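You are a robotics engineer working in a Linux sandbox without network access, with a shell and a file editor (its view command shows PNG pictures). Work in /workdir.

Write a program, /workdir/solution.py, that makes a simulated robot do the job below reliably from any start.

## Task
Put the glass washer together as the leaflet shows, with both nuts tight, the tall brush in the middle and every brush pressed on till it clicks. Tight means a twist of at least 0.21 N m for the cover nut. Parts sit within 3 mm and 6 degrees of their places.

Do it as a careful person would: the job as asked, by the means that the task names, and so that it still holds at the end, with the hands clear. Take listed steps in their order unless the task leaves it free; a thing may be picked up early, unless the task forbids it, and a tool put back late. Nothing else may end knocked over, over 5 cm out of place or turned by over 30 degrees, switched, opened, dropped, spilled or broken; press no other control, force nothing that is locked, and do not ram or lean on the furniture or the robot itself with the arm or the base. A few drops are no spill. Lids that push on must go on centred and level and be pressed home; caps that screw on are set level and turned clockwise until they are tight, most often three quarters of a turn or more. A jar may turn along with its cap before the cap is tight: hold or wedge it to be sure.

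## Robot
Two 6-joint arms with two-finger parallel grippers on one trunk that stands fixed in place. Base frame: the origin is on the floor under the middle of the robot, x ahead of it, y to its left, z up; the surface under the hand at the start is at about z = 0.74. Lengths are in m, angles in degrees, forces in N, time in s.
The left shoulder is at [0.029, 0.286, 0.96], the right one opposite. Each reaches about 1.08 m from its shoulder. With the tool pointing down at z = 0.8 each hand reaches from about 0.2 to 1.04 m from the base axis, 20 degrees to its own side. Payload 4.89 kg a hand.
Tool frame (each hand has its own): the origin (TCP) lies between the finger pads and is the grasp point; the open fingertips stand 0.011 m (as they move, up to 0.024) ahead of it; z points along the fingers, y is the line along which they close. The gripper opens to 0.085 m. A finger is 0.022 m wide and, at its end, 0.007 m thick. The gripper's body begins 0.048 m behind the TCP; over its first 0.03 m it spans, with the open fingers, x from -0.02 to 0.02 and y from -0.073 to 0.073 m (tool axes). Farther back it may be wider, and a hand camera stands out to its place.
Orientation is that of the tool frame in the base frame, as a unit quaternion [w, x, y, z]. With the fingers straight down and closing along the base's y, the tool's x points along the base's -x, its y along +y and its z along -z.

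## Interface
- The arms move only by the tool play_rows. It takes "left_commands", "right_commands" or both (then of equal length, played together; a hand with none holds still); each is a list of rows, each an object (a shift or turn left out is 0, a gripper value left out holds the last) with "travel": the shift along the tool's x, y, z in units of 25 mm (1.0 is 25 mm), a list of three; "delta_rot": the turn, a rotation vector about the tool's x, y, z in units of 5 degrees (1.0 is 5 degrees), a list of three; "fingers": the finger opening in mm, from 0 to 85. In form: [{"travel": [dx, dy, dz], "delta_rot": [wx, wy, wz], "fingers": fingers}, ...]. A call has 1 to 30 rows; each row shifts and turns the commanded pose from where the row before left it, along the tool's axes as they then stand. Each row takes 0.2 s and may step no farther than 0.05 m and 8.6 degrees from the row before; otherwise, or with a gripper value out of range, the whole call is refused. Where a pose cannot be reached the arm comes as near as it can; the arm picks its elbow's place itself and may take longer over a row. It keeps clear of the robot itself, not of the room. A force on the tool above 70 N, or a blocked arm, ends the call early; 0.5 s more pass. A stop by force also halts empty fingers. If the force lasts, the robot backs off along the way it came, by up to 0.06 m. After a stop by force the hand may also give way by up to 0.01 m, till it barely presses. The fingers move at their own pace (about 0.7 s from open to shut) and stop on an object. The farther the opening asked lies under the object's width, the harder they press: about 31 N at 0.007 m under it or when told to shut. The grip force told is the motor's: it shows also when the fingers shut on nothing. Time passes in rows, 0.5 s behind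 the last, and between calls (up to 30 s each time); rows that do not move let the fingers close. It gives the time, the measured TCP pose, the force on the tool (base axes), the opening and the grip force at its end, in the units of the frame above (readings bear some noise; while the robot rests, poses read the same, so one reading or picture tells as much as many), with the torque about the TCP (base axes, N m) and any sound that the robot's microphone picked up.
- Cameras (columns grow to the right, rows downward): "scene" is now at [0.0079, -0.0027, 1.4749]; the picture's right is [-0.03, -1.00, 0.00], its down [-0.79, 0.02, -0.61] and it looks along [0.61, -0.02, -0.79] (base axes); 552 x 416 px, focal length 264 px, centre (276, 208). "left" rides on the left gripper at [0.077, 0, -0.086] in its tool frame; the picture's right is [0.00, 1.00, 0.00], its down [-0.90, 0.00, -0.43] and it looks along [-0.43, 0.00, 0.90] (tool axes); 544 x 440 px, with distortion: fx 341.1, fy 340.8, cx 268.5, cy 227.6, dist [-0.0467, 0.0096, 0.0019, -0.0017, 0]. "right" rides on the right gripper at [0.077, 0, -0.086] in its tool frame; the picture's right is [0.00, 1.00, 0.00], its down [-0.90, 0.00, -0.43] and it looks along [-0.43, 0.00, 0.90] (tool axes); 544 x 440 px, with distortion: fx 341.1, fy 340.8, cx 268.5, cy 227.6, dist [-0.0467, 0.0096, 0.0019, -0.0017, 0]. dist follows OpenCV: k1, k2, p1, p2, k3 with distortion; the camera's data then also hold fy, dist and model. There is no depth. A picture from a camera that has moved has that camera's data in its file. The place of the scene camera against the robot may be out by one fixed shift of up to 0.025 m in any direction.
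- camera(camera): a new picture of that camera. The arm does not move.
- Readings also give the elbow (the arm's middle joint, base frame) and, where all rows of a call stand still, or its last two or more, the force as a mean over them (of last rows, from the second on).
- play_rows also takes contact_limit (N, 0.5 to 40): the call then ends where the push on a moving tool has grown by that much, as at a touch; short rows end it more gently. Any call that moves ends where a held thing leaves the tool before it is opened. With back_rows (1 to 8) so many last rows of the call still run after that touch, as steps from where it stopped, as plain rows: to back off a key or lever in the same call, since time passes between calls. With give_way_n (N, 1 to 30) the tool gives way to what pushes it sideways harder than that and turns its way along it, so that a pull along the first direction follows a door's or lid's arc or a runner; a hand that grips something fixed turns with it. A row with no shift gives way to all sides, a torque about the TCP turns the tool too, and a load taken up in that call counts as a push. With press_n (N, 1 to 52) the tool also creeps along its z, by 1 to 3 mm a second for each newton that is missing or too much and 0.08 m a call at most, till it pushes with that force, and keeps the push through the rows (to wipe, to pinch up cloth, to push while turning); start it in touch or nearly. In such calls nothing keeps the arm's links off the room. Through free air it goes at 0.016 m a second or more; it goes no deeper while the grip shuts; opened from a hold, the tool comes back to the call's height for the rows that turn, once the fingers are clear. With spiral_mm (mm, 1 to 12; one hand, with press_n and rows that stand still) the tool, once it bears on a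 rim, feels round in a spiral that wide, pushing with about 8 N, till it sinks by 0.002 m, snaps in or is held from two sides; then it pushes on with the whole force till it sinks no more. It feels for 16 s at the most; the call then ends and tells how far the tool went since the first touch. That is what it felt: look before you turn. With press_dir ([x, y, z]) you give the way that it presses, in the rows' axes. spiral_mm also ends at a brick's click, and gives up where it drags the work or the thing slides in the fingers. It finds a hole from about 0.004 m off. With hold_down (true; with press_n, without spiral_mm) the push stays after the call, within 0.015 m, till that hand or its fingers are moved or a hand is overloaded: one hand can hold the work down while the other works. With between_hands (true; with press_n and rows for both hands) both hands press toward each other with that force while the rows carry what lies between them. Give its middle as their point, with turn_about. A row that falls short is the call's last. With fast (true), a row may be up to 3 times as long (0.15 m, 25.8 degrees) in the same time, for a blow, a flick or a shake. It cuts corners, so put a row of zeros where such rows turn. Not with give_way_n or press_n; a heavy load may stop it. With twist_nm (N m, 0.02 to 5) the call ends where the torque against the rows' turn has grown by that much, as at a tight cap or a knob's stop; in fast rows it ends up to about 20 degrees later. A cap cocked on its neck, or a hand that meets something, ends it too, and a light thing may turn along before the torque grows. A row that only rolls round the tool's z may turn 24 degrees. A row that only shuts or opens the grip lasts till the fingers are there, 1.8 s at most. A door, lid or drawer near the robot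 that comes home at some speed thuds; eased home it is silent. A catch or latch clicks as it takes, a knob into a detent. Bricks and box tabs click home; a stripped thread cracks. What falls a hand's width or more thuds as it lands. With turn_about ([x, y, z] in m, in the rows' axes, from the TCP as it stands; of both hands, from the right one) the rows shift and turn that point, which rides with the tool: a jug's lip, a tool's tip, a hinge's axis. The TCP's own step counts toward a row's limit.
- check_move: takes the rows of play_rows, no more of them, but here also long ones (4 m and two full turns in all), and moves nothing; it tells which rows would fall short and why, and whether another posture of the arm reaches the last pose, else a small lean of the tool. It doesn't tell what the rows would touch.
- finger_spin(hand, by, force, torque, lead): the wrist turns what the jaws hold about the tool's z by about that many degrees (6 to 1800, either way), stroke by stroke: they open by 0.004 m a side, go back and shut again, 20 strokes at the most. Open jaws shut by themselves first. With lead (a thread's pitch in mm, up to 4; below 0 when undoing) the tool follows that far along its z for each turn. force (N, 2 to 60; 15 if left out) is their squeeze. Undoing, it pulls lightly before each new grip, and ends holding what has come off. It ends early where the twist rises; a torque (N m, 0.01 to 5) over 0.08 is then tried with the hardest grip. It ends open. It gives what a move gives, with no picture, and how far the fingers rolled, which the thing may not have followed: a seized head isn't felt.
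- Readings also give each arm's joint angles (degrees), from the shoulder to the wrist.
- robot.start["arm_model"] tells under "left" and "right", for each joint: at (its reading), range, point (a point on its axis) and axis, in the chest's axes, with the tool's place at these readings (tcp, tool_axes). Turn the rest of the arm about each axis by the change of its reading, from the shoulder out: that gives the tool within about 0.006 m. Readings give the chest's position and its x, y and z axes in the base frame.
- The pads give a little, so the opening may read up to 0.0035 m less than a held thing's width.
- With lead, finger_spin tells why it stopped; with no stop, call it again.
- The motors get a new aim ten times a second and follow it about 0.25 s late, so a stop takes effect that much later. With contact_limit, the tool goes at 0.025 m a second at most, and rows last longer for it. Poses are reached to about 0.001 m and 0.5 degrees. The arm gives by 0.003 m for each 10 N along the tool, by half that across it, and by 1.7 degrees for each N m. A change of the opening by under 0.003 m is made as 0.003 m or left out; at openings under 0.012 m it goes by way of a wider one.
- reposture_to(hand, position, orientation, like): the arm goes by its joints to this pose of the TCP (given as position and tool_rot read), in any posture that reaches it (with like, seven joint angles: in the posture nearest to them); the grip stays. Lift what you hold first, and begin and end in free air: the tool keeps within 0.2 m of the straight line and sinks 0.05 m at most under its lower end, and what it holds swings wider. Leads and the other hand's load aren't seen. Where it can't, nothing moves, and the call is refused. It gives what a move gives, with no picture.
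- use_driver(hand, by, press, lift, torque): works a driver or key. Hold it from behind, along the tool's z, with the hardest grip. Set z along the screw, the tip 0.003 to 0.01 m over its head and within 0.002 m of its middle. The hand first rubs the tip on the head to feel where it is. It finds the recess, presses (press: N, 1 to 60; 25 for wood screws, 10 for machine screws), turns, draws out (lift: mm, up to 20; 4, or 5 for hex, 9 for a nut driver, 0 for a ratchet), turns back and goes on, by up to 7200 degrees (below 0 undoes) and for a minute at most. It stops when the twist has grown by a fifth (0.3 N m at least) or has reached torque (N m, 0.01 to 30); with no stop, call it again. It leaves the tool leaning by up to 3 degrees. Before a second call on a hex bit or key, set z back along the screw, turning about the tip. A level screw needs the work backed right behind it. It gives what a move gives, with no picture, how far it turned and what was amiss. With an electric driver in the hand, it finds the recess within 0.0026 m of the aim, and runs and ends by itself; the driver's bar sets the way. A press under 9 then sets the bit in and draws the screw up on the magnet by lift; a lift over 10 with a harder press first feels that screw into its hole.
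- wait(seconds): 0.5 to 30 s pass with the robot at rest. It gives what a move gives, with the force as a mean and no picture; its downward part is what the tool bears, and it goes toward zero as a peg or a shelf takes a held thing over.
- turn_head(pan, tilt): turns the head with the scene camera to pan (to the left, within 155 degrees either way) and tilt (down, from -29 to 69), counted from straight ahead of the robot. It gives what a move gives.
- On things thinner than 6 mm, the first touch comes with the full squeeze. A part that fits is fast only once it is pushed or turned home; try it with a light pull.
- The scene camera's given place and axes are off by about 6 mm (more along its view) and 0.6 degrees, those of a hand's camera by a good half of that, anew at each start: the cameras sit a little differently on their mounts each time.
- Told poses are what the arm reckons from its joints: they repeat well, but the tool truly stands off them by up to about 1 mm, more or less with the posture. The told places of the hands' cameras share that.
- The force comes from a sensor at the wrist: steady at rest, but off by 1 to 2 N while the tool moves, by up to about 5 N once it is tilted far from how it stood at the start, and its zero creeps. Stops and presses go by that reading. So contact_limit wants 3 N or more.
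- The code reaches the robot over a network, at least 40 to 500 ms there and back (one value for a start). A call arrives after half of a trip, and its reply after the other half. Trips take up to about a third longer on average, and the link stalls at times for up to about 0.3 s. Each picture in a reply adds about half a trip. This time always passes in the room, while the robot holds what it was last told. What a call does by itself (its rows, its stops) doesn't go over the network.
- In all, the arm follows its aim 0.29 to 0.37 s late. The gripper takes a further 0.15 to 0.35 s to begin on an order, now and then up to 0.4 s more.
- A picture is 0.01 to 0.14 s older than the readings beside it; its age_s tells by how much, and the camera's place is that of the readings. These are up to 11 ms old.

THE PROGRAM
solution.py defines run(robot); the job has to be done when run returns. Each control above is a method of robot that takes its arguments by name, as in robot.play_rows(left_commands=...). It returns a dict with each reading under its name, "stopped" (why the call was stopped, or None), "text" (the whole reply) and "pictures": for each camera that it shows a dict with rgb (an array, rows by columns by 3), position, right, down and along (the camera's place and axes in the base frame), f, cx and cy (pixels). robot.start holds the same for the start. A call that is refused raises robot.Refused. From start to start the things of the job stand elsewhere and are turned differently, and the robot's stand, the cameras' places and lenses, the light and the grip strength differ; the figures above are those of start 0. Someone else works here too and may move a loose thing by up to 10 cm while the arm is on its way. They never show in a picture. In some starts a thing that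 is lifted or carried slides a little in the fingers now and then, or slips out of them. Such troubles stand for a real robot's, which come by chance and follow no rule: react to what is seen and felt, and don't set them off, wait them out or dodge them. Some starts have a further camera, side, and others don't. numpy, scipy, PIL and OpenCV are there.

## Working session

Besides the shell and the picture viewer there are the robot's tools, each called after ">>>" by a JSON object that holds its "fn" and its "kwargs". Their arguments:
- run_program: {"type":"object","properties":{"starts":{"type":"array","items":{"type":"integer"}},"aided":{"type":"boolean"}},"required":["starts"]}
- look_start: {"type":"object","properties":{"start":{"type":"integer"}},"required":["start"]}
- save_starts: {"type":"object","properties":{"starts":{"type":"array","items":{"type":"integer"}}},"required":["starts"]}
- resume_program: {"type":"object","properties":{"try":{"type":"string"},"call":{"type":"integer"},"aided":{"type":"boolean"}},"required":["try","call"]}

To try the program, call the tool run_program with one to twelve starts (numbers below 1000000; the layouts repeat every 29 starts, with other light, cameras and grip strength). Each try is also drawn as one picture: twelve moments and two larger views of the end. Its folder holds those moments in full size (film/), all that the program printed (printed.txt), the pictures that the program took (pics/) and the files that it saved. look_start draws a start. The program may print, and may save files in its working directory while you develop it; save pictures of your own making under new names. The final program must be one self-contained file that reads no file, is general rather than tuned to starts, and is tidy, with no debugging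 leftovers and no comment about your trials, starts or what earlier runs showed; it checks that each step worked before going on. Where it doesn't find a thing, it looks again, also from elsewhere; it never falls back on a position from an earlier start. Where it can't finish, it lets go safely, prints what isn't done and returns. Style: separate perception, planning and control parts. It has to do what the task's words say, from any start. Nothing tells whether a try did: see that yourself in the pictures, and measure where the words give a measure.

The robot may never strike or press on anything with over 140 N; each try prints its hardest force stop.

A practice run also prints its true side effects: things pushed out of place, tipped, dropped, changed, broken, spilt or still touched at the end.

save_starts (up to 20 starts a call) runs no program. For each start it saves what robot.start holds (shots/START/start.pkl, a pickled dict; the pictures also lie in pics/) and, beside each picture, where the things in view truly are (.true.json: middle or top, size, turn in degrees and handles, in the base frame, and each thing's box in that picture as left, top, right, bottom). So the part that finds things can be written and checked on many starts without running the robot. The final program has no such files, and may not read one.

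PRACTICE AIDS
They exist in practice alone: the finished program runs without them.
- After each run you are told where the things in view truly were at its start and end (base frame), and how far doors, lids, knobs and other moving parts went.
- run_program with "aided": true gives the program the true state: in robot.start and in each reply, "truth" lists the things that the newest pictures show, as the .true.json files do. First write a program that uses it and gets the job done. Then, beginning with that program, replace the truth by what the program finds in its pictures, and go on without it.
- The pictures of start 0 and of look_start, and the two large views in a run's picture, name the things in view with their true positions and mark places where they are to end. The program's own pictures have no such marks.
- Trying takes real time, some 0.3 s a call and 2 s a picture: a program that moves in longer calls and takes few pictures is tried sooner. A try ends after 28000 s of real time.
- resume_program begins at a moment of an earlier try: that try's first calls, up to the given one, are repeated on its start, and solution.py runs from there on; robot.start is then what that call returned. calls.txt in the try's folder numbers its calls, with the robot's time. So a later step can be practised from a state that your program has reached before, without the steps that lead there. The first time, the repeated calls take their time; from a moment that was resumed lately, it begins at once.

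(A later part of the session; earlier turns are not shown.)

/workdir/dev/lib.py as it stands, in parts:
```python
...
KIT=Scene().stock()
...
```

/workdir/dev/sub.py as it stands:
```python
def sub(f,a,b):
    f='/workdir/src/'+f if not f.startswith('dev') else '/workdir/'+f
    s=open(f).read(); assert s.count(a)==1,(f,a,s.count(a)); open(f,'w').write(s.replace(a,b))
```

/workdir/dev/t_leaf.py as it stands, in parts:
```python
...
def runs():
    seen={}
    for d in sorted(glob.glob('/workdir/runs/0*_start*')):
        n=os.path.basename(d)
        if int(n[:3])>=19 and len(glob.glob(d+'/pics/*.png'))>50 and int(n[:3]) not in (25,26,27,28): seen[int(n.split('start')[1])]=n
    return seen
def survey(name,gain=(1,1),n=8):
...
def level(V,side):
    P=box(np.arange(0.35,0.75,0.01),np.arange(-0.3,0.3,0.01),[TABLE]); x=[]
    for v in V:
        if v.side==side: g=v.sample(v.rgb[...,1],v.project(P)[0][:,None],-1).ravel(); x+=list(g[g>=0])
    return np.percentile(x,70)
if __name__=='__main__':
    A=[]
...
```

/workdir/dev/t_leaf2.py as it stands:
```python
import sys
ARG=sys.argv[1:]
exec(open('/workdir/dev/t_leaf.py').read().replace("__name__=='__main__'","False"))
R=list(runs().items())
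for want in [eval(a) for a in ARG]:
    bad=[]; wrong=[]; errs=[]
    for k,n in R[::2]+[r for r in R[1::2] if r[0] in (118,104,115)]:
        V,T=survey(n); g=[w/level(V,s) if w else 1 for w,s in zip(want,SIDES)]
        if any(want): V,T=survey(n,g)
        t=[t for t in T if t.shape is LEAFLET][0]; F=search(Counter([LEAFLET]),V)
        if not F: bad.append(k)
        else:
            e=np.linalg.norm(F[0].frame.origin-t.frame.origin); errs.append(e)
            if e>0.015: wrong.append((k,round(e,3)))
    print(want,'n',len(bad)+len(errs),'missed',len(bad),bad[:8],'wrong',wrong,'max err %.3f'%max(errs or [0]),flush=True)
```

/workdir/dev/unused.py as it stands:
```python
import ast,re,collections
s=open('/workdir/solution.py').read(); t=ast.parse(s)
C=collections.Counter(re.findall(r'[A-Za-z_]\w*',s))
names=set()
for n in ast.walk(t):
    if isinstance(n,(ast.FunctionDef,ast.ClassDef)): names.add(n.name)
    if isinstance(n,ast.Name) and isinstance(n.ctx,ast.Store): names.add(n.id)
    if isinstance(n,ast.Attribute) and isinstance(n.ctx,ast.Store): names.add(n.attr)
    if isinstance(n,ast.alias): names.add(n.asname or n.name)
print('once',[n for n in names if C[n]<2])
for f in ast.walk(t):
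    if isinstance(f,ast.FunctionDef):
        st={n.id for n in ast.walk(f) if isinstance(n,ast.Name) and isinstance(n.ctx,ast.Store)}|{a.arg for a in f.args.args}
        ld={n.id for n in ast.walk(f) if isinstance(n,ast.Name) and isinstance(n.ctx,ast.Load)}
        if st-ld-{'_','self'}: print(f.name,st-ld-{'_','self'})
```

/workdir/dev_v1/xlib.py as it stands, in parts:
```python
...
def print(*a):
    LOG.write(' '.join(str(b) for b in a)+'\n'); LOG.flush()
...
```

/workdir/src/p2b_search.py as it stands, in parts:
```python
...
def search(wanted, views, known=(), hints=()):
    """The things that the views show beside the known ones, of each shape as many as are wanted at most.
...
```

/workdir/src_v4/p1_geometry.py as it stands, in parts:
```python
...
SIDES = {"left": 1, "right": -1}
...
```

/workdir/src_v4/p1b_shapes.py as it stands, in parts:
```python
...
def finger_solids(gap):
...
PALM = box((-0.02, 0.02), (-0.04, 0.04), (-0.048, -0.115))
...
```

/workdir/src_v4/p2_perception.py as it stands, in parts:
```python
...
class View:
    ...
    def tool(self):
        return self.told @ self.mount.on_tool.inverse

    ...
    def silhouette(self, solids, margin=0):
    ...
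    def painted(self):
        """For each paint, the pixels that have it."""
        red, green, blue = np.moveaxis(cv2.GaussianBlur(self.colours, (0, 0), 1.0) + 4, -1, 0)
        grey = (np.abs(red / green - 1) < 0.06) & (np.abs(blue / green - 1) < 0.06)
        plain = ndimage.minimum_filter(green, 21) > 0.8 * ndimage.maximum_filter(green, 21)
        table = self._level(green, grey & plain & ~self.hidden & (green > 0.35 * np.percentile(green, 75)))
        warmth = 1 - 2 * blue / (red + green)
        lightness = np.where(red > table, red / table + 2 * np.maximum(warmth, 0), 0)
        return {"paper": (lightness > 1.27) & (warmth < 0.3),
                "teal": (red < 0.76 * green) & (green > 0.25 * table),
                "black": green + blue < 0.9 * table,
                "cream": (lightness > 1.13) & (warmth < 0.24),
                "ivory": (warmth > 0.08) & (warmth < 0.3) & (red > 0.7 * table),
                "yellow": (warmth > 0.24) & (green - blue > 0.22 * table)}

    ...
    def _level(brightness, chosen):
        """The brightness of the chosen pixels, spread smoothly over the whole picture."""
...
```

```bash
cd /workdir; cat > /tmp/e.py <<'E'
exec(open('/workdir/dev/sub.py').read())
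sub('p2_perception.py','''        return {"paper": (lightness > 1.27) & (warmth < 0.3),''','''        clipped = self.rgb[..., 1] > 250
        return {"paper": ((lightness > 1.27) | clipped) & (warmth < 0.3),''')
E
python /tmp/e.py; (OMP_NUM_THREADS=1 timeout 560 python dev/t_leaf2.py "(0,0)" "(254,0)" "(210,210)" > /tmp/a.txt 2>&1 &) ; OMP_NUM_THREADS=1 timeout 560 python dev/t_leaf2.py "(0,254)" "(235,235)" "(254,254)"; sleep 15; cat /tmp/a.txt
```

```text
(0, 254) n 33 missed 0 [] wrong [] max err 0.009
(235, 235) n 33 missed 0 [] wrong [(22, np.float64(0.022))] max err 0.022
(254, 254) n 33 missed 0 [] wrong [(24, np.float64(0.645))] max err 0.645
(0, 0) n 33 missed 0 [] wrong [] max err 0.009
(254, 0) n 33 missed 0 [] wrong [] max err 0.009
(210, 210) n 33 missed 0 [] wrong [] max err 0.009
```

```bash
cd /workdir; cat > dev/t_kit.py <<'E'
import sys
ARG=sys.argv[1:]
exec(open('/workdir/dev/t_leaf.py').read().replace("__name__=='__main__'","False"))
R=list(runs().items())[1::5]
for want in [eval(a) for a in ARG]:
    miss=Counter(); wrong=Counter(); t0=time.time()
    for k,n in R:
        V,T=survey(n); g=[w/level(V,s) if w else 1 for w,s in zip(want,SIDES)]
        if any(want): V,T=survey(n,g)
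        F=search(KIT,V)
        for t in T:
            if not any(f.shape is t.shape and np.linalg.norm((f.middle-t.middle)[:2])<0.015 for f in F): miss[t.shape.name]+=1
        for f in F:
            if not any(f.shape is t.shape and np.linalg.norm((f.middle-t.middle)[:2])<0.015 for t in T): wrong[f.shape.name]+=1
    print(want,'runs',len(R),'missed',dict(miss),'wrong',dict(wrong),'%.0fs'%(time.time()-t0),flush=True)
E
(OMP_NUM_THREADS=1 timeout 560 python dev/t_kit.py "(0,0)" "(254,0)" "(70,70)" > /tmp/a.txt 2>&1 &) ; OMP_NUM_THREADS=1 timeout 560 python dev/t_kit.py "(0,254)" "(235,235)" "(215,215)"; sleep 15; cat /tmp/a.txt
```

```text
(0, 254) runs 13 missed {'gear': 27, 'tall brush': 1, 'leaflet': 1} wrong {'leaflet': 1, 'gear': 3, 'short brush': 2} 123s
(235, 235) runs 13 missed {'gear': 49, 'short brush': 2} wrong {'short brush': 3, 'gear': 2} 116s
(215, 215) runs 13 missed {'gear': 24, 'short brush': 1} wrong {'gear': 5, 'short brush': 2} 127s
(0, 0) runs 13 missed {'short brush': 1} wrong {'gear': 7, 'short brush': 2} 118s
(254, 0) runs 13 missed {'gear': 7, 'short brush': 1} wrong {'gear': 5, 'short brush': 2} 116s
(70, 70) runs 13 missed {} wrong {'gear': 7, 'short brush': 2} 126s
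```

```bash
cd /workdir; md5sum solution.py solution_v6_final.py.bak; grep -n "def painted" -A40 src/p2_perception.py; cat dev/t_kit.py
```

```text
7085e31686c690916d7f35ddf3e64c74  solution.py
7085e31686c690916d7f35ddf3e64c74  solution_v6_final.py.bak
112:    def painted(self):
113-        """For each paint, the pixels that have it."""
114-        red, green, blue = np.moveaxis(cv2.GaussianBlur(self.colours, (0, 0), 1.0) + 4, -1, 0)
115-        grey = (np.abs(red / green - 1) < 0.06) & (np.abs(blue / green - 1) < 0.06)
116-        plain = ndimage.minimum_filter(green, 21) > 0.8 * ndimage.maximum_filter(green, 21)
117-        table = self._level(green, grey & plain & ~self.hidden & (green > 0.35 * np.percentile(green, 75)))
118-        warmth = 1 - 2 * blue / (red + green)
119-        lightness = np.where(red > table, red / table + 2 * np.maximum(warmth, 0), 0)
120-        clipped = self.rgb[..., 1] > 250
121-        return {"paper": ((lightness > 1.27) | clipped) & (warmth < 0.3),
122-                "teal": (red < 0.76 * green) & (green > 0.25 * table),
123-                "black": green + blue < 0.9 * table,
124-                "cream": (lightness > 1.13) & (warmth < 0.24),
125-                "ivory": (warmth > 0.08) & (warmth < 0.3) & (red > 0.7 * table),
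126-                "yellow": (warmth > 0.24) & (green - blue > 0.22 * table)}
127-
128-    @staticmethod
129-    def _level(brightness, chosen):
130-        """The brightness of the chosen pixels, spread smoothly over the whole picture."""
131-        def spread(values, width):
132-            coarse = cv2.resize(values.astype(np.float32), None, fx=1 / 8, fy=1 / 8,
133-                                interpolation=cv2.INTER_AREA)
134-            return cv2.GaussianBlur(coarse, (0, 0), width) + 0.02 * cv2.GaussianBlur(coarse, (0, 0), 4 * width)
135-        level = (spread(brightness * chosen, 3) + 1e-6 * np.median(brightness)) / (spread(chosen, 3) + 1e-6)
136-        return cv2.resize(level, brightness.shape[::-1])
137-
138-    def _loops(self, thing):
139-        """The thing's outlines as closed lines in its frame; 1 for an outer one, -1 for a hole."""
140-        for face in thing.shape.faces:
141-            local = (self.camera.inverse @ thing.frame)(face)
142-            flat = (1000 * local[:, :2] / np.maximum(local[:, 2:], 0.01)).astype(np.float32)
143-            yield face[cv2.convexHull(flat, returnPoints=False).ravel()], 1, face
144-        for x, y, radius in thing.shape.holes:
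145-            face = thing.shape.faces[0]
146-            yield circle(radius, face[:, 2].max(), (x, y)), -1, face
147-
148-    def _outline(self, thing, covered):
149-        """The outline points that can show, the outward normals there, and their share of all."""
150-        points, normals, spans, total = [], [], [], 0
151-        for loop, sign, face in self._loops(thing):
152-            loop = np.vstack([loop, loop[:1]])
import sys
ARG=sys.argv[1:]
exec(open('/workdir/dev/t_leaf.py').read().replace("__name__=='__main__'","False"))
R=list(runs().items())[1::5]
for want in [eval(a) for a in ARG]:
    miss=Counter(); wrong=Counter(); t0=time.time()
    for k,n in R:
        V,T=survey(n); g=[w/level(V,s) if w else 1 for w,s in zip(want,SIDES)]
        if any(want): V,T=survey(n,g)
        F=search(KIT,V)
        for t in T:
            if not any(f.shape is t.shape and np.linalg.norm((f.middle-t.middle)[:2])<0.015 for f in F): miss[t.shape.name]+=1
        for f in F:
            if not any(f.shape is t.shape and np.linalg.norm((f.middle-t.middle)[:2])<0.015 for t in T): wrong[f.shape.name]+=1
    print(want,'runs',len(R),'missed',dict(miss),'wrong',dict(wrong),'%.0fs'%(time.time()-t0),flush=True)
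```

```bash
cd /workdir; nproc; cat dev/t_leaf.py | head -60; grep -n "cream\|ivory" src/*.py
```

```text
2
exec(open('/workdir/dev/lib.py').read())
L=pickle.load(open('dev/layouts.pkl','rb'))
def runs():
    seen={}
    for d in sorted(glob.glob('/workdir/runs/0*_start*')):
        n=os.path.basename(d)
        if int(n[:3])>=19 and len(glob.glob(d+'/pics/*.png'))>50 and int(n[:3]) not in (25,26,27,28): seen[int(n.split('start')[1])]=n
    return seen
def survey(name,gain=(1,1),n=8):
    d=f'/workdir/runs/{name}/pics/'; k=int(name.split('start')[1]); st=pickle.load(open(f'/workdir/shots/{k%29}/start.pkl','rb'))
    M={s:Mount(st['pictures'][s],rtool(st,s)) for s in SIDES}; V=[]
    for f in sorted(glob.glob(d+'*.png'),key=lambda f:int(os.path.basename(f).split('_')[0])):
        m,s=os.path.basename(f)[:-4].split('_')
        if s in SIDES and int(m)>0 and len(V)<n:
            p=json.load(open(f[:-4]+'.json')); p['rgb']=np.clip(cv2.imread(f)[...,::-1]*float(gain[s=='right']),0,255).astype(np.uint8); v=View(p,M[s],OPEN); v.side=s; V.append(v)
    for s in SIDES: M[s].balance([v for v in V[:8] if v.side==s])
    return V,[true_thing(t) for t in L[k%29]]
def level(V,side):
    P=box(np.arange(0.35,0.75,0.01),np.arange(-0.3,0.3,0.01),[TABLE]); x=[]
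    for v in V:
        if v.side==side: g=v.sample(v.rgb[...,1],v.project(P)[0][:,None],-1).ravel(); x+=list(g[g>=0])
    return np.percentile(x,70)
if __name__=='__main__':
    A=[]
    for k,n in runs().items():
        V,T=survey(n); A.append((k,level(V,'left'),level(V,'right')))
    A=np.array(A); print(len(A),np.percentile(A[:,1:],[0,10,50,75,90,95,100]).round()); print(A[np.argsort(-A[:,1:].max(axis=1))[:10]].round()); print(np.corrcoef(A[:,1],A[:,2])[0,1])
src/p1b_shapes.py:116:    return Shape("gear", "cream", solids, [circle(0.035, 0.010, count=48)], rough=0.002)
src/p1b_shapes.py:148:TUMBLED = {GEAR: replace(GEAR, paint="ivory", faces=[revolved((0.0357, 0), (0.0357, 0.010)), GEAR.solids[1]]),
src/p2_perception.py:10:          "cream": ((0.0, 1.0, 0.0), 0.05), "ivory": ((0.7, 0.6, -1.0), 0.05), "yellow": ((0.5, 0.5, -1.0), 0.10)}
src/p2_perception.py:124:                "cream": (lightness > 1.13) & (warmth < 0.24),
src/p2_perception.py:125:                "ivory": (warmth > 0.08) & (warmth < 0.3) & (red > 0.7 * table),
```

```bash
cd /workdir; sed -n 1,112p src/p2_perception.py; sed -n 138,330p src/p2_perception.py
```

```text
# ======================================================================================
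# Perception
# ======================================================================================

# For each paint, in the order in which they are looked for: the mix of red, green and blue in which
# it stands out, and the least step in that mix, as a share of the brightness, that counts as its edge.
PAINTS = {"paper": ((0.0, 1.0, 0.0), 0.05), "teal": ((-1.0, 0.5, 0.5), 0.12), "black": ((0.0, -0.5, -0.5), 0.25),
          "cream": ((0.0, 1.0, 0.0), 0.05), "ivory": ((0.7, 0.6, -1.0), 0.05), "yellow": ((0.5, 0.5, -1.0), 0.10)}
EDGE_STEP = 0.0046      # outlines are sampled at the pitch of the gears' teeth


def told_camera(picture):
    u, _, vt = np.linalg.svd(np.array([picture["right"], picture["down"], picture["along"]]).T)
    return Frame(picture["position"], u @ vt)


class Mount:
    """What is learnt about one hand camera: how it sits on the hand, and its colour cast."""

    def __init__(self, picture, tool):
        self.on_tool = tool.inverse @ told_camera(picture)
        self.error = np.zeros(6)
        self.white = np.ones(3)

    def balance(self, views):
        """Takes the commonest near-grey colour in the views, the table's, for grey."""
        pixels = np.vstack([cv2.blur(v.rgb, (5, 5))[~v.hidden][::7] for v in views]).astype(float)
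        pixels = pixels[(pixels.min(axis=1) > 70) & (pixels.max(axis=1) < 245)]
        tints = np.log(pixels / pixels[:, 1:2])
        grey = np.zeros(3)
        for width in (0.3, 0.12, 0.06):
            near = np.abs(tints - grey).max(axis=1) < width
            grey = np.median(tints[near], axis=0) if near.any() else grey
        self.white = np.exp(grey)


@dataclass
class Edges:
    """Points on a thing's outline, in its frame, and where a picture shows them."""
    points: np.ndarray
    normals: np.ndarray
    pixels: np.ndarray
    slack: np.ndarray           # in pixels: how closely the two can be expected to agree
    found: np.ndarray
    seen: float


class View:
    """One picture from a hand camera."""

    def __init__(self, picture, mount, gap):
        self.rgb, self.mount, self.gap = np.asarray(picture["rgb"]), mount, gap
        self.told = told_camera(picture)
        self.focal = np.array([picture["f"], picture["fy"]])
        self.centre = np.array([picture["cx"], picture["cy"]])
        self.distortion = picture["dist"]

    @property
    def camera(self):
        return self.told.nudged(self.mount.error)

    @property
    def tool(self):
        return self.told @ self.mount.on_tool.inverse

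    def project(self, points, camera=None):
        """Pixels and depths."""
        local = (camera or self.camera).inverse(points)
        depth = np.maximum(local[..., 2], 0.01)
        x, y = np.clip(np.moveaxis(local[..., :2], -1, 0) / depth, -3, 3)
        k1, k2, p1, p2, k3 = self.distortion
        r2 = np.minimum(x * x + y * y, 2.0)
        gain = 1 + r2 * (k1 + r2 * (k2 + r2 * k3))
        bent = np.stack([x * gain + 2 * p1 * x * y + p2 * (r2 + 2 * x * x),
                         y * gain + 2 * p2 * x * y + p1 * (r2 + 2 * y * y)], axis=-1)
        return bent * self.focal + self.centre, depth

    def silhouette(self, solids, margin=0):
        mask = np.zeros(self.rgb.shape[:2], np.uint8)
        camera = self.camera
        for solid in solids:
            pixels, depth = self.project(solid, camera)
            if depth.max() > 0.01:
                hull = cv2.convexHull(np.round(pixels).astype(np.int32))
                cv2.fillConvexPoly(mask, hull, 1)
                cv2.polylines(mask, [hull], True, 1, 2 * margin + 1)
        return mask > 0

    @cached_property
    def hidden(self):
        """Where the picture tells nothing: behind the fingers, and where it is washed out."""
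        fingers = self.silhouette([self.tool(solid) for solid in [*finger_solids(self.gap), PALM]], 5)
        return fingers | ndimage.minimum_filter(self.rgb.min(axis=2) > 245, 9)

    def covered(self, things):
        return self.hidden | self.silhouette([solid for thing in things for solid in thing.solids], 1)

    @staticmethod
    def sample(image, pixels, outside=0):
        maps = np.ascontiguousarray(pixels, np.float32).reshape(len(pixels), -1, 2)
        values = cv2.remap(image.astype(np.float32, copy=False), maps, None, cv2.INTER_LINEAR,
                           borderValue=(outside,) * 4)
        return values.reshape(pixels.shape[:-1] + image.shape[2:])

    @cached_property
    def colours(self):
        return (self.rgb / self.mount.white).astype(np.float32)

    @cached_property
    def painted(self):
    def _loops(self, thing):
        """The thing's outlines as closed lines in its frame; 1 for an outer one, -1 for a hole."""
        for face in thing.shape.faces:
            local = (self.camera.inverse @ thing.frame)(face)
            flat = (1000 * local[:, :2] / np.maximum(local[:, 2:], 0.01)).astype(np.float32)
            yield face[cv2.convexHull(flat, returnPoints=False).ravel()], 1, face
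        for x, y, radius in thing.shape.holes:
            face = thing.shape.faces[0]
            yield circle(radius, face[:, 2].max(), (x, y)), -1, face

    def _outline(self, thing, covered):
        """The outline points that can show, the outward normals there, and their share of all."""
        points, normals, spans, total = [], [], [], 0
        for loop, sign, face in self._loops(thing):
            loop = np.vstack([loop, loop[:1]])
            pixels, depth = self.project(thing.frame(loop))
            lengths = np.linalg.norm(np.diff(pixels, axis=0), axis=1) * depth[1:] / self.focal[0]
            along = np.r_[0, np.cumsum(lengths)]
            marks = np.linspace(0, along[-1], 2 * int(np.clip(along[-1] / EDGE_STEP, 16, 200)) + 1)
            samples = np.stack([np.interp(marks, along, loop[:, k]) for k in range(3)], axis=1)
            shown = self.project(thing.frame(samples))[0]
            span = np.diff(shown[::2], axis=0)
            normal = unit(span[:, ::-1] * [1, -1] + 1e-9)
            normal *= sign * np.sign(np.sum(normal * (shown[1::2] - shown.mean(axis=0))))
            others = [thing.frame(other) for other in [*thing.shape.faces, *thing.shape.screens] if other is not face]
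            probes = shown[1::2, None] + normal[:, None] * np.array([[-2.0], [3.0]])
            free = self.sample(covered | self.silhouette(others), probes, outside=1).max(axis=1) == 0
            points.append(samples[1::2][free]), normals.append(normal[free]), spans.append(span[free])
            total += len(free)
        points = np.vstack(points)
        return points, np.vstack(normals), np.vstack(spans), len(points) / total

    def edges(self, thing, reach, covered):
        """Looks for the thing's edges within that reach of where they are expected."""
        points, normals, spans, seen = self._outline(thing, covered)
        if len(points) < 3:
            return None
        pixels, depth = self.project(thing.frame(points))
        scale = self.focal[0] / np.median(depth)
        blur = np.hypot(0.8, thing.shape.rough * scale)
        reach = max(reach * scale, 2.0)
        offsets = np.arange(-np.ceil(reach + 3 * blur), np.ceil(reach + 3 * blur) + 0.1, 0.5)
        grid = (pixels[:, None, None] + normals[:, None, None] * offsets[:, None, None]
                + spans[:, None, None] * np.linspace(-0.4, 0.4, 5)[:, None])
        colours = self.sample(self.colours, np.clip(grid, 0, np.array(self.rgb.shape[1::-1]) - 1)).mean(axis=2)
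        mix, least = PAINTS[thing.shape.paint]
        drop = -ndimage.gaussian_filter1d(colours @ mix, 2 * blur, order=1, mode="nearest") * 5 * blur
        blocked = ndimage.maximum_filter1d(self.sample(covered, grid[:, :, 2], outside=1), 5) > 0
        peaks = (drop == ndimage.maximum_filter1d(drop, 3)) & ~blocked & (np.abs(offsets) <= reach)
        best = np.argmax(peaks * drop * np.exp(-0.5 * (offsets / reach) ** 2), axis=1).clip(1, len(offsets) - 2)
        rows = np.arange(len(best))
        before, top, after = (drop[rows, best + k] for k in (-1, 0, 1))
        shift = offsets[best] + 0.25 * (after - before) / np.maximum(2 * top - before - after, 1e-6)
        brightness = ndimage.maximum_filter1d(colours[..., 1], int(8 * blur))[rows, best]
        found = peaks[rows, best] & (top > least * (brightness + 10))
        slack = np.full(len(points), np.hypot(0.5, 0.35 * thing.shape.rough * scale))
        return Edges(points, normals, pixels + normals * (shift * found)[:, None], slack, found, seen)


def misfit(view, edges, frame, camera=None):
    """How far the outline lies from the edges in the picture, in units of their slack."""
    pixels = view.project(frame(edges.points), camera)[0]
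    return (np.sum((pixels - edges.pixels) * edges.normals, axis=1) / edges.slack)[edges.found]


def robust_step(residuals, start, spread, tolerance):
    """Parameters that make the residuals small, each held toward 0 within its spread."""
    spread = np.asarray(spread, float)
    free = np.flatnonzero(spread)
    here = residuals(start)
    slopes = np.stack([(residuals(start + 1e-5 * np.eye(len(start))[k]) - here) / 1e-5 * spread[k]
                       for k in free], axis=1)
    step = np.zeros(len(free))
    for width in tolerance * np.array([4, 3, 2, 1.5, 1, 1]):
        weighted = slopes.T / (1 + ((here + slopes @ step) / width) ** 2)
        step = -np.linalg.solve(weighted @ slopes + np.eye(len(free)), weighted @ here + start[free] / spread[free])
    result = start.copy()
    result[free] += step * spread[free]
    return result


ON_TABLE = (0.02, 0.02, 0, 0, 0, 0.2)       # how a thing may move: shifts, then turns in radians
NEAR = 0.003


def settle(guess, views, covered, spread, about, reach):
    """The thing moved, in the axes of the frame `about`, till its outline matches edges within that reach."""
    relative = about.inverse @ guess.frame
    change, thing = np.zeros(6), Thing(guess.shape, guess.frame)
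    for span in (reach, reach / 2, reach / 4, 0.002):
        looks = [(view, view.edges(thing, max(span, 0.002), mask)) for view, mask in zip(views, covered)]
        looks = [(view, edges) for view, edges in looks if edges is not None]
        if sum(edges.found.sum() for _, edges in looks) < 6:
            return Thing(guess.shape, guess.frame, 0.0, sum(edges.seen for _, edges in looks))

        def residuals(trial):
            return np.concatenate([misfit(view, edges, about.nudged(trial) @ relative) for view, edges in looks])
        change = robust_step(residuals, change, spread, max(1.0, span / NEAR))
        thing.frame = about.nudged(change) @ relative
    thing.score = np.sum(np.abs(residuals(change)) < 3.5) / sum(len(edges.points) for _, edges in looks)
    thing.seen = sum(edges.seen for _, edges in looks)
    return thing


def may_hide(other, thing, view):
    """A thing astray may rest on another, which then hides none of it. The plane between the two tells."""
    if not thing.astray:
        return True
    points = other.points
    nearest = points[np.linalg.norm(points - thing.middle, axis=1).argmin()]
    return np.dot(view.camera.origin - nearest, thing.middle - nearest) < 0


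def fit(guess, views, others=(), spread=ON_TABLE, about=None, reach=0.012):
    """The thing as the views show it. Edges near the guess are tried first: a far one may be another's."""
    if about is None and guess.shape.round and abs(guess.frame.axes[2, 2]) > 0.9:
        spread = (*spread[:5], 0)
    covered = [view.covered([other for other in others if may_hide(other, guess, view)]) for view in views]
    about = about or Frame(guess.middle)
    model = Thing(TUMBLED.get(guess.shape, guess.shape), guess.frame) if guess.tumbled else guess
    best = settle(model, views, covered, spread, about, NEAR)
    if best.score <= 0.9 and reach > NEAR:
        best = max(best, settle(model, views, covered, spread, about, reach), key=lambda thing: thing.score)
    return replace(best, shape=guess.shape)


def fit_washer(guess, view, others):
    """The cover has some play, so the outline of the base itself has the last word."""
    whole, shape = fit(guess, [view], others), guess.shape
    bare = replace(shape, faces=shape.faces[:1], screens=(*shape.screens, *shape.faces[1:]))
    base = fit(Thing(bare, whole.frame), [view], others, (0.001, 0.001, 0, 0, 0, 0.005), reach=NEAR)
    return replace(whole, frame=base.frame)


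def fit_load(load, view, play):
    """The thing in the fingers, in the tool's frame. A brush may have swung about the line between the pads."""
    shape = LIFTED_GEAR if load.shape is GEAR else load.shape
    fits = []
    for swing in (0, -12, 12, -24, 24, -36, 36, -48, 48) if load.shape in BRUSHES else [0]:
        guess = Thing(shape, view.tool @ Frame([0, 0, 0], turn("y", swing)) @ load.frame)
        fits.append((fit(guess, [view], spread=play, about=view.tool), 0.15 if swing else 0.0))
    best = max(fits, key=lambda pair: pair[0].score - pair[1])[0]
    return replace(best, shape=load.shape, frame=view.tool.inverse @ best.frame)


def calibrate(mount, base, views):
    """Finds how the camera sits on its hand, and the base, from views of the base near, far and all round."""
    spread = [0.02, 0.02, 0, 0, 0, 0.1, 0.004, 0.004, 0.004, 0.01, 0.01, 0.01]
    change = np.r_[np.zeros(6), mount.error]
    for reach in (0.012, 0.006, 0.003, 0.002, 0.002):
        thing = Thing(base.shape, base.frame.nudged(change[:6]))
        looks = [(view, view.edges(thing, reach, view.hidden)) for view in views]

        def residuals(trial):
            return np.concatenate([misfit(view, edges, base.frame.nudged(trial[:6]), view.told.nudged(trial[6:]))
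                                   for view, edges in looks if edges is not None])
        change = robust_step(residuals, change, spread, max(1.0, reach / NEAR))
        mount.error = change[6:]
    return Thing(base.shape, base.frame.nudged(change[:6]))


def turn_to_studs(base, views):
    """The turn, none or a quarter, that lays the base's x through its studs. Its outline does not tell."""
    def steel_share(quarter):
        tips = (base.frame @ quarter)([[x, y, z] for x, y in STUDS for z in (0.049, 0.051, 0.053)])
        votes = []
        for view in views:
            pixels = view.project(tips)[0]
            on_base = view.silhouette(base.solids[:1]) & ~view.hidden
            votes += list(view.sample(view.painted["teal"], pixels)[view.sample(on_base, pixels) == 1] < 0.5)
        return np.mean(votes) if votes else 0.5
    return max((upright(0, 0, 0), upright(0, 0, 0, 90)), key=steel_share)
```

```bash
cd /workdir; cat dev/lib.py | head -30; cat dev/build.py; cp src/p2_perception.py /tmp/p2_base.py; sed -n 1,140p src/p2b_search.py
```

```text
import pickle,glob,sys,time,os
for _f in sorted(glob.glob('/workdir/src/p*.py'), key=lambda f: f.replace('_','0')):
    exec(compile(open(_f).read(),_f,'exec'))
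np.set_printoptions(suppress=True, precision=4, linewidth=170)
BASE=washer_shape()
KIT=Scene().stock()
NAMES={'glass washer base':BASE,'brush gear':GEAR,'gear cover':COVER,'tall brush':TALL_BRUSH,'short brush':SHORT_BRUSH,'cover nut':NUT,'leaflet':LEAFLET}
def rtool(r,side):
    w,x,y,z=r[f'{side}_tool_rot']; return Frame(r[f'{side}_position'],Rotation.from_quat([x,y,z,w]).as_matrix())
def true_thing(t):
    sh=NAMES[t['name']]; c=t['centre']
    if sh in BRUSHES and c[2]<0.775:
        R=turn('z',t['yaw'])@turn('y',90); return Thing(sh,Frame(np.array([c[0],c[1],0.766])-R[:,2]*sh.height/2,R))
    if sh is LEAFLET:
        f=upright(c[0],c[1],TABLE,t['yaw']+90); return Thing(sh,f.nudged([-0.0965,0,0,0,0,0]))
    return Thing(sh,upright(c[0],c[1],TABLE,t['yaw']))
def load(f):
    d=pickle.load(open(f,'rb')); st=d['start']
    M={s:Mount(st['pictures'][s],rtool(st,s)) for s in SIDES}
    for s in d['shots']: s['view']=View(s['pic'],M[s['side']],s['gap'])
    for s in SIDES: M[s].balance([x['view'] for x in d['shots'] if x['side']==s and x['tag']=='survey'])
    d['M']=M; d['true']=[true_thing(t) for t in d['things']]; return d
def overlay(v,things=(),sc=1,reach=0.003,mask=True,others=()):
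    im=cv2.resize(v.rgb[...,::-1],None,fx=sc,fy=sc,interpolation=cv2.INTER_CUBIC)
    P=lambda p:tuple(np.round((p+0.5)*sc-0.5).astype(int))
    if mask:
        cs,_=cv2.findContours(cv2.resize(v.hidden.astype(np.uint8),None,fx=sc,fy=sc),cv2.RETR_LIST,cv2.CHAIN_APPROX_SIMPLE); cv2.drawContours(im,cs,-1,(255,0,255),1)
    for t in things:
        e=v.edges(t,reach,v.hidden|v.silhouette([s for o in others for s in o.solids],1))
        if e is None: continue
import sys,glob,re
src=''.join(open(f).read() for f in sorted(glob.glob('/workdir/src/p*.py'),key=lambda f:f.replace('_','0')))
if 'final' in sys.argv: src=re.sub(r'^ *LOG\(.*\n','',src,flags=re.M)
else:
    src+=open('/workdir/dev/hooks.py').read()
    for f in sys.argv[1:]: src+='\n'+open(f).read()
compile(src,'solution.py','exec'); open('/workdir/solution.py','w').write(src); print(len(src.splitlines()),'lines')


# --------------------------------------------------------------------------------------
# Searching: the views are laid onto a level grid, and footprints are matched against it.
# --------------------------------------------------------------------------------------

CELL = 0.004
GRID = np.stack(np.meshgrid(np.arange(0.10, 1.20, CELL), np.arange(-0.85, 0.85, CELL), indexing="ij"), axis=-1)


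@dataclass
class Stance:
    """A way in which a shape can rest on the table."""
    frame: Frame                # over the middle of the footprint, from the table's top
    footprint: np.ndarray
    level: float                # the height at which the footprint shows
    yaws: tuple = (0,)
    twins: tuple = (0,)         # turns that leave the footprint as it is, but not the thing


def stances(shape):
    flat, square = Frame([0, 0, 0]), range(0, 90, 6)
    if shape is LEAFLET:
        yield Stance(Frame([-0.006, 0, 0]), box((-0.004, 0.004), (-0.21, 0.21), [0]), 0.0, range(-40, 41, 2))
    elif shape is COVER:
        yield Stance(flat, shape.faces[0], 0.004, square, (0, 90))
    elif shape is GEAR:
        yield Stance(flat, circle(0.034), 0.010)
    elif shape is NUT:
        yield Stance(flat, circle(0.014), 0.012)
    elif shape in BRUSHES:
        lying = Frame([-shape.height / 2, 0, BRUSH_RADIUS], turn("y", 90))
        footprint = box((0.005 - shape.height / 2, shape.height / 2 - 0.005), (-0.025, 0.025), [0])
        yield Stance(lying, footprint, BRUSH_RADIUS, range(0, 180, 12), (0, 180))
        yield Stance(flat, circle(0.024), 0.45 * shape.height)
    else:
        yield Stance(flat, shape.faces[0], shape.faces[-1][:, 2].max() - 0.004, square)


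def paint_map(views, paint, z, others):
    """For each cell at that height: 1 if the views show the paint there, -1 if not, 0 if unseen."""
    points = np.dstack([GRID, np.full(GRID.shape[:2], z)])
    votes, count = 0, 0
    for view in views:
        pixels = view.project(points)[0]
        shown = ~view.covered(others)
        votes = votes + view.sample(shown * (2.0 * view.painted[paint] - 1), pixels)
        count = count + view.sample(shown, pixels)
    return votes / np.maximum(count, 1)


def footprint_template(footprint, yaw):
    half = int(np.linalg.norm(footprint[:, :2], axis=1).max() / CELL) + 6
    corners = (footprint @ turn("z", yaw).T)[:, 1::-1] / CELL + half
    inside = np.zeros((2 * half + 1,) * 2, np.uint8)
    cv2.fillConvexPoly(inside, cv2.convexHull(np.round(corners * 16).astype(np.int32)), 1, shift=4)
    distance = ndimage.distance_transform_edt(1 - inside)
    around = (distance > 1) & (distance <= 4)
    return (inside / inside.sum() - around / around.sum()).astype(np.float32) / 2


def proposals(shape, count, views, others, heights=(TABLE,)):
    """That many rough guesses for each stance of the shape, resting at one of those heights."""
    for stance in stances(shape):
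        maps = {z: paint_map(views, shape.paint, z + stance.level, others) for z in heights}
        trials = list(product(heights, stance.yaws))
        matches = np.array([cv2.filter2D(maps[z], -1, footprint_template(stance.footprint, yaw),
                                         borderType=cv2.BORDER_CONSTANT) for z, yaw in trials])
        best = matches.max(axis=0)
        peaks = np.argwhere((best > 0.3) & (best == ndimage.maximum_filter(best, 9)))
        for i, j in sorted(peaks, key=lambda peak: -best[tuple(peak)])[:count]:
            z, yaw = trials[matches[:, i, j].argmax()]
            for extra in stance.twins:
                yield Thing(shape, upright(*GRID[i, j], z, yaw + extra) @ stance.frame, best[i, j])


def overlapping(one, other):
    """Whether the middle of either lies within the other's footprint."""
    def covers(thing, point):
        hull = cv2.convexHull(np.vstack(thing.solids)[:, :2].astype(np.float32))
        return cv2.pointPolygonTest(hull, tuple(map(float, point[:2])), True) > -0.005
    return covers(one, other.middle) or covers(other, one.middle)


def fit_by_hand(guess, views, others):
    """Views are fitted together only where they agree: from one hand, with its camera calibrated."""
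    exact, groups = guess.shape is not LEAFLET, {}
    for view in views:
        groups.setdefault(view.mount if exact and view.mount.error.any() else view, []).append(view)
    fits = [fit(guess, group, others, reach=0.012 if exact else 0.03) for group in groups.values()]
    seen = sum(thing.seen for thing in fits)
    score = sum(thing.score * thing.seen for thing in fits) / max(seen, 1e-9)
    return Thing(guess.shape, max(fits, key=lambda thing: thing.score * thing.seen).frame, score, seen)


def sureness(thing):
    return thing.score * thing.seen / (thing.seen + 0.15)


def search(wanted, views, known=(), hints=()):
    """The things that the views show beside the known ones, of each shape as many as are wanted at most.

    Hints are further guesses to try. What is found in one paint masks the search in the next.
    """
    found = []
    for paint in PAINTS:
        others, shapes = [*known, *found], [shape for shape in wanted if shape.paint == paint]
        guesses = [hint for hint in hints if hint.shape in shapes]
        guesses += [guess for shape in shapes for guess in proposals(shape, wanted[shape] + 10, views, others)]
        fits = [fit_by_hand(guess, views, others) for guess in guesses]
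        for thing in sorted(fits, key=sureness, reverse=True):
            wanting = sum(other.shape is thing.shape for other in found) < wanted[thing.shape]
            if wanting and sureness(thing) > 0.62 and not any(overlapping(thing, other) for other in [*known, *found]):
                found.append(thing)
    return found


# --------------------------------------------------------------------------------------
# A part that has fallen may rest any way up, and on other things.
# --------------------------------------------------------------------------------------

def taken(thing, known):
    """Whether one of the known things is where this one would be."""
    return any(np.linalg.norm(thing.middle - other.middle) < 0.02 for other in known if other.shape is thing.shape)


def suspects(shape, views, known):
    """Rough guesses at where a thing of that shape rests, on the table or above it, the best first."""
    lookalikes = [thing for thing in known if thing.shape.paint in (shape.paint, "paper")]
    guesses = proposals(shape, 30, views, lookalikes, TABLE + np.arange(0, 0.08, 0.012))
    return sorted((guess for guess in guesses if not taken(guess, known)), key=lambda guess: -guess.score)


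def tipped(guess):
    """The guess as it is, and tipped over in many ways."""
    centre = Frame(guess.frame(guess.shape.faces[0].mean(axis=0)))
    tilts = {NUT: [45, 90, 135], GEAR: [20, 55, 90, 122]}.get(guess.shape, [20])
    for tilt, yaw in [(0, 0), *product(tilts, range(0, 360, 45))]:
        tip = Frame([0, 0, 0], turn("z", yaw) @ turn("y", tilt) @ turn("z", -yaw))
        yield Thing(guess.shape, centre @ tip @ centre.inverse @ guess.frame)
```

```bash
cd /workdir; cat > dev/t_kit2.py <<'EOF'
import sys
VAR=sys.argv[1]; ARG=sys.argv[2:]
exec(open('/workdir/dev/t_leaf.py').read().replace("__name__=='__main__'","False"))
def painted(self):
    red, green, blue = np.moveaxis(cv2.GaussianBlur(self.colours, (0, 0), 1.0) + 4, -1, 0)
    grey = (np.abs(red / green - 1) < 0.06) & (np.abs(blue / green - 1) < 0.06)
    plain = ndimage.minimum_filter(green, 21) > 0.8 * ndimage.maximum_filter(green, 21)
    clipped = self.rgb[..., 1] > 250
    ok = grey & plain & ~self.hidden & (green > 0.35 * np.percentile(green, 75))
    table = self._level(green, ok)
    warmth = 1 - 2 * blue / (red + green)
    lightness = np.where(red > table, red / table + 2 * np.maximum(warmth, 0), 0)
    return {"paper": ((lightness > 1.27) | clipped) & (warmth < 0.3),
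            "teal": (red < 0.76 * green) & (green > 0.25 * table),
            "black": green + blue < 0.9 * table,
            "cream": ((lightness > 1.13) | clipped) & (warmth < 0.24),
            "ivory": (warmth > 0.08) & (warmth < 0.3) & (red > 0.7 * table),
            "yellow": (warmth > 0.24) & (green - blue > 0.22 * table)}
def hidden(self):
    return self.silhouette([self.tool(solid) for solid in [*finger_solids(self.gap), PALM]], 5)
def hidden_big(self):
    fingers = self.silhouette([self.tool(solid) for solid in [*finger_solids(self.gap), PALM]], 5)
    return fingers | ndimage.minimum_filter(self.rgb.min(axis=2) > 245, 61)
def patch(name,f):
    p=cached_property(f); p.__set_name__(View,name); setattr(View,name,p)
if 'A' in VAR: patch('painted',painted)
if 'H' in VAR: patch('hidden',hidden)
if 'B' in VAR: patch('hidden',hidden_big)
R=list(runs().items())[1::5]
for want in [eval(a) for a in ARG]:
    miss=Counter(); wrong=Counter(); t0=time.time()
    for k,n in R:
        V,T=survey(n); g=[w/level(V,s) if w else 1 for w,s in zip(want,SIDES)]
        if any(want): V,T=survey(n,g)
        F=search(KIT,V)
        for t in T:
            if not any(f.shape is t.shape and np.linalg.norm((f.middle-t.middle)[:2])<0.015 for f in F): miss[t.shape.name]+=1
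        for f in F:
            if not any(f.shape is t.shape and np.linalg.norm((f.middle-t.middle)[:2])<0.015 for t in T): wrong[f.shape.name]+=1
    print(VAR,want,'runs',len(R),'missed',dict(miss),'wrong',dict(wrong),'%.0fs'%(time.time()-t0),flush=True)
EOF
export OMP_NUM_THREADS=1 OPENBLAS_NUM_THREADS=1
(python dev/t_kit2.py A "(215,215)" "(235,235)" "(0,0)" > /tmp/kA.txt 2>&1 &) ; python dev/t_kit2.py AH "(215,215)" "(235,235)" "(0,0)" > /tmp/kAH.txt 2>&1; sleep 15; cat /tmp/kA.txt /tmp/kAH.txt
```

```text
A (215, 215) runs 13 missed {'short brush': 1} wrong {'gear': 8, 'short brush': 2} 122s
A (235, 235) runs 13 missed {'gear': 4, 'short brush': 2} wrong {'short brush': 3, 'gear': 6} 124s
A (0, 0) runs 13 missed {'short brush': 1} wrong {'gear': 8, 'short brush': 2} 115s
AH (215, 215) runs 13 missed {'short brush': 1} wrong {'gear': 8, 'short brush': 2} 123s
AH (235, 235) runs 13 missed {'gear': 4, 'short brush': 1} wrong {'gear': 6, 'short brush': 2} 122s
AH (0, 0) runs 13 missed {'short brush': 1} wrong {'gear': 8, 'short brush': 2} 117s
```

```bash
cd /workdir; python - <<'EOF'
exec(open('/workdir/dev/sub.py').read())
sub('p2_perception.py','''"cream": (lightness > 1.13) & (warmth < 0.24),''','''"cream": ((lightness > 1.13) | clipped) & (warmth < 0.24),''')
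EOF
python dev/build.py final; python dev/unused.py; diff solution.py solution_v6_final.py.bak; cp solution.py solution_v7_final.py.bak; md5sum solution.py; grep -n "LOG\|open(\|truth\|pickle" solution.py
```

```text
1884 lines
once ['__call__', '__matmul__', '__post_init__', 'run']
467,468c467
<         clipped = self.rgb[..., 1] > 250
<         return {"paper": ((lightness > 1.27) | clipped) & (warmth < 0.3),
---
>         return {"paper": (lightness > 1.27) & (warmth < 0.3),
471c470
<                 "cream": ((lightness > 1.13) | clipped) & (warmth < 0.24),
---
>                 "cream": (lightness > 1.13) & (warmth < 0.24),
5aa493b1c7c7457a2350ebbe26cd2108  solution.py
```

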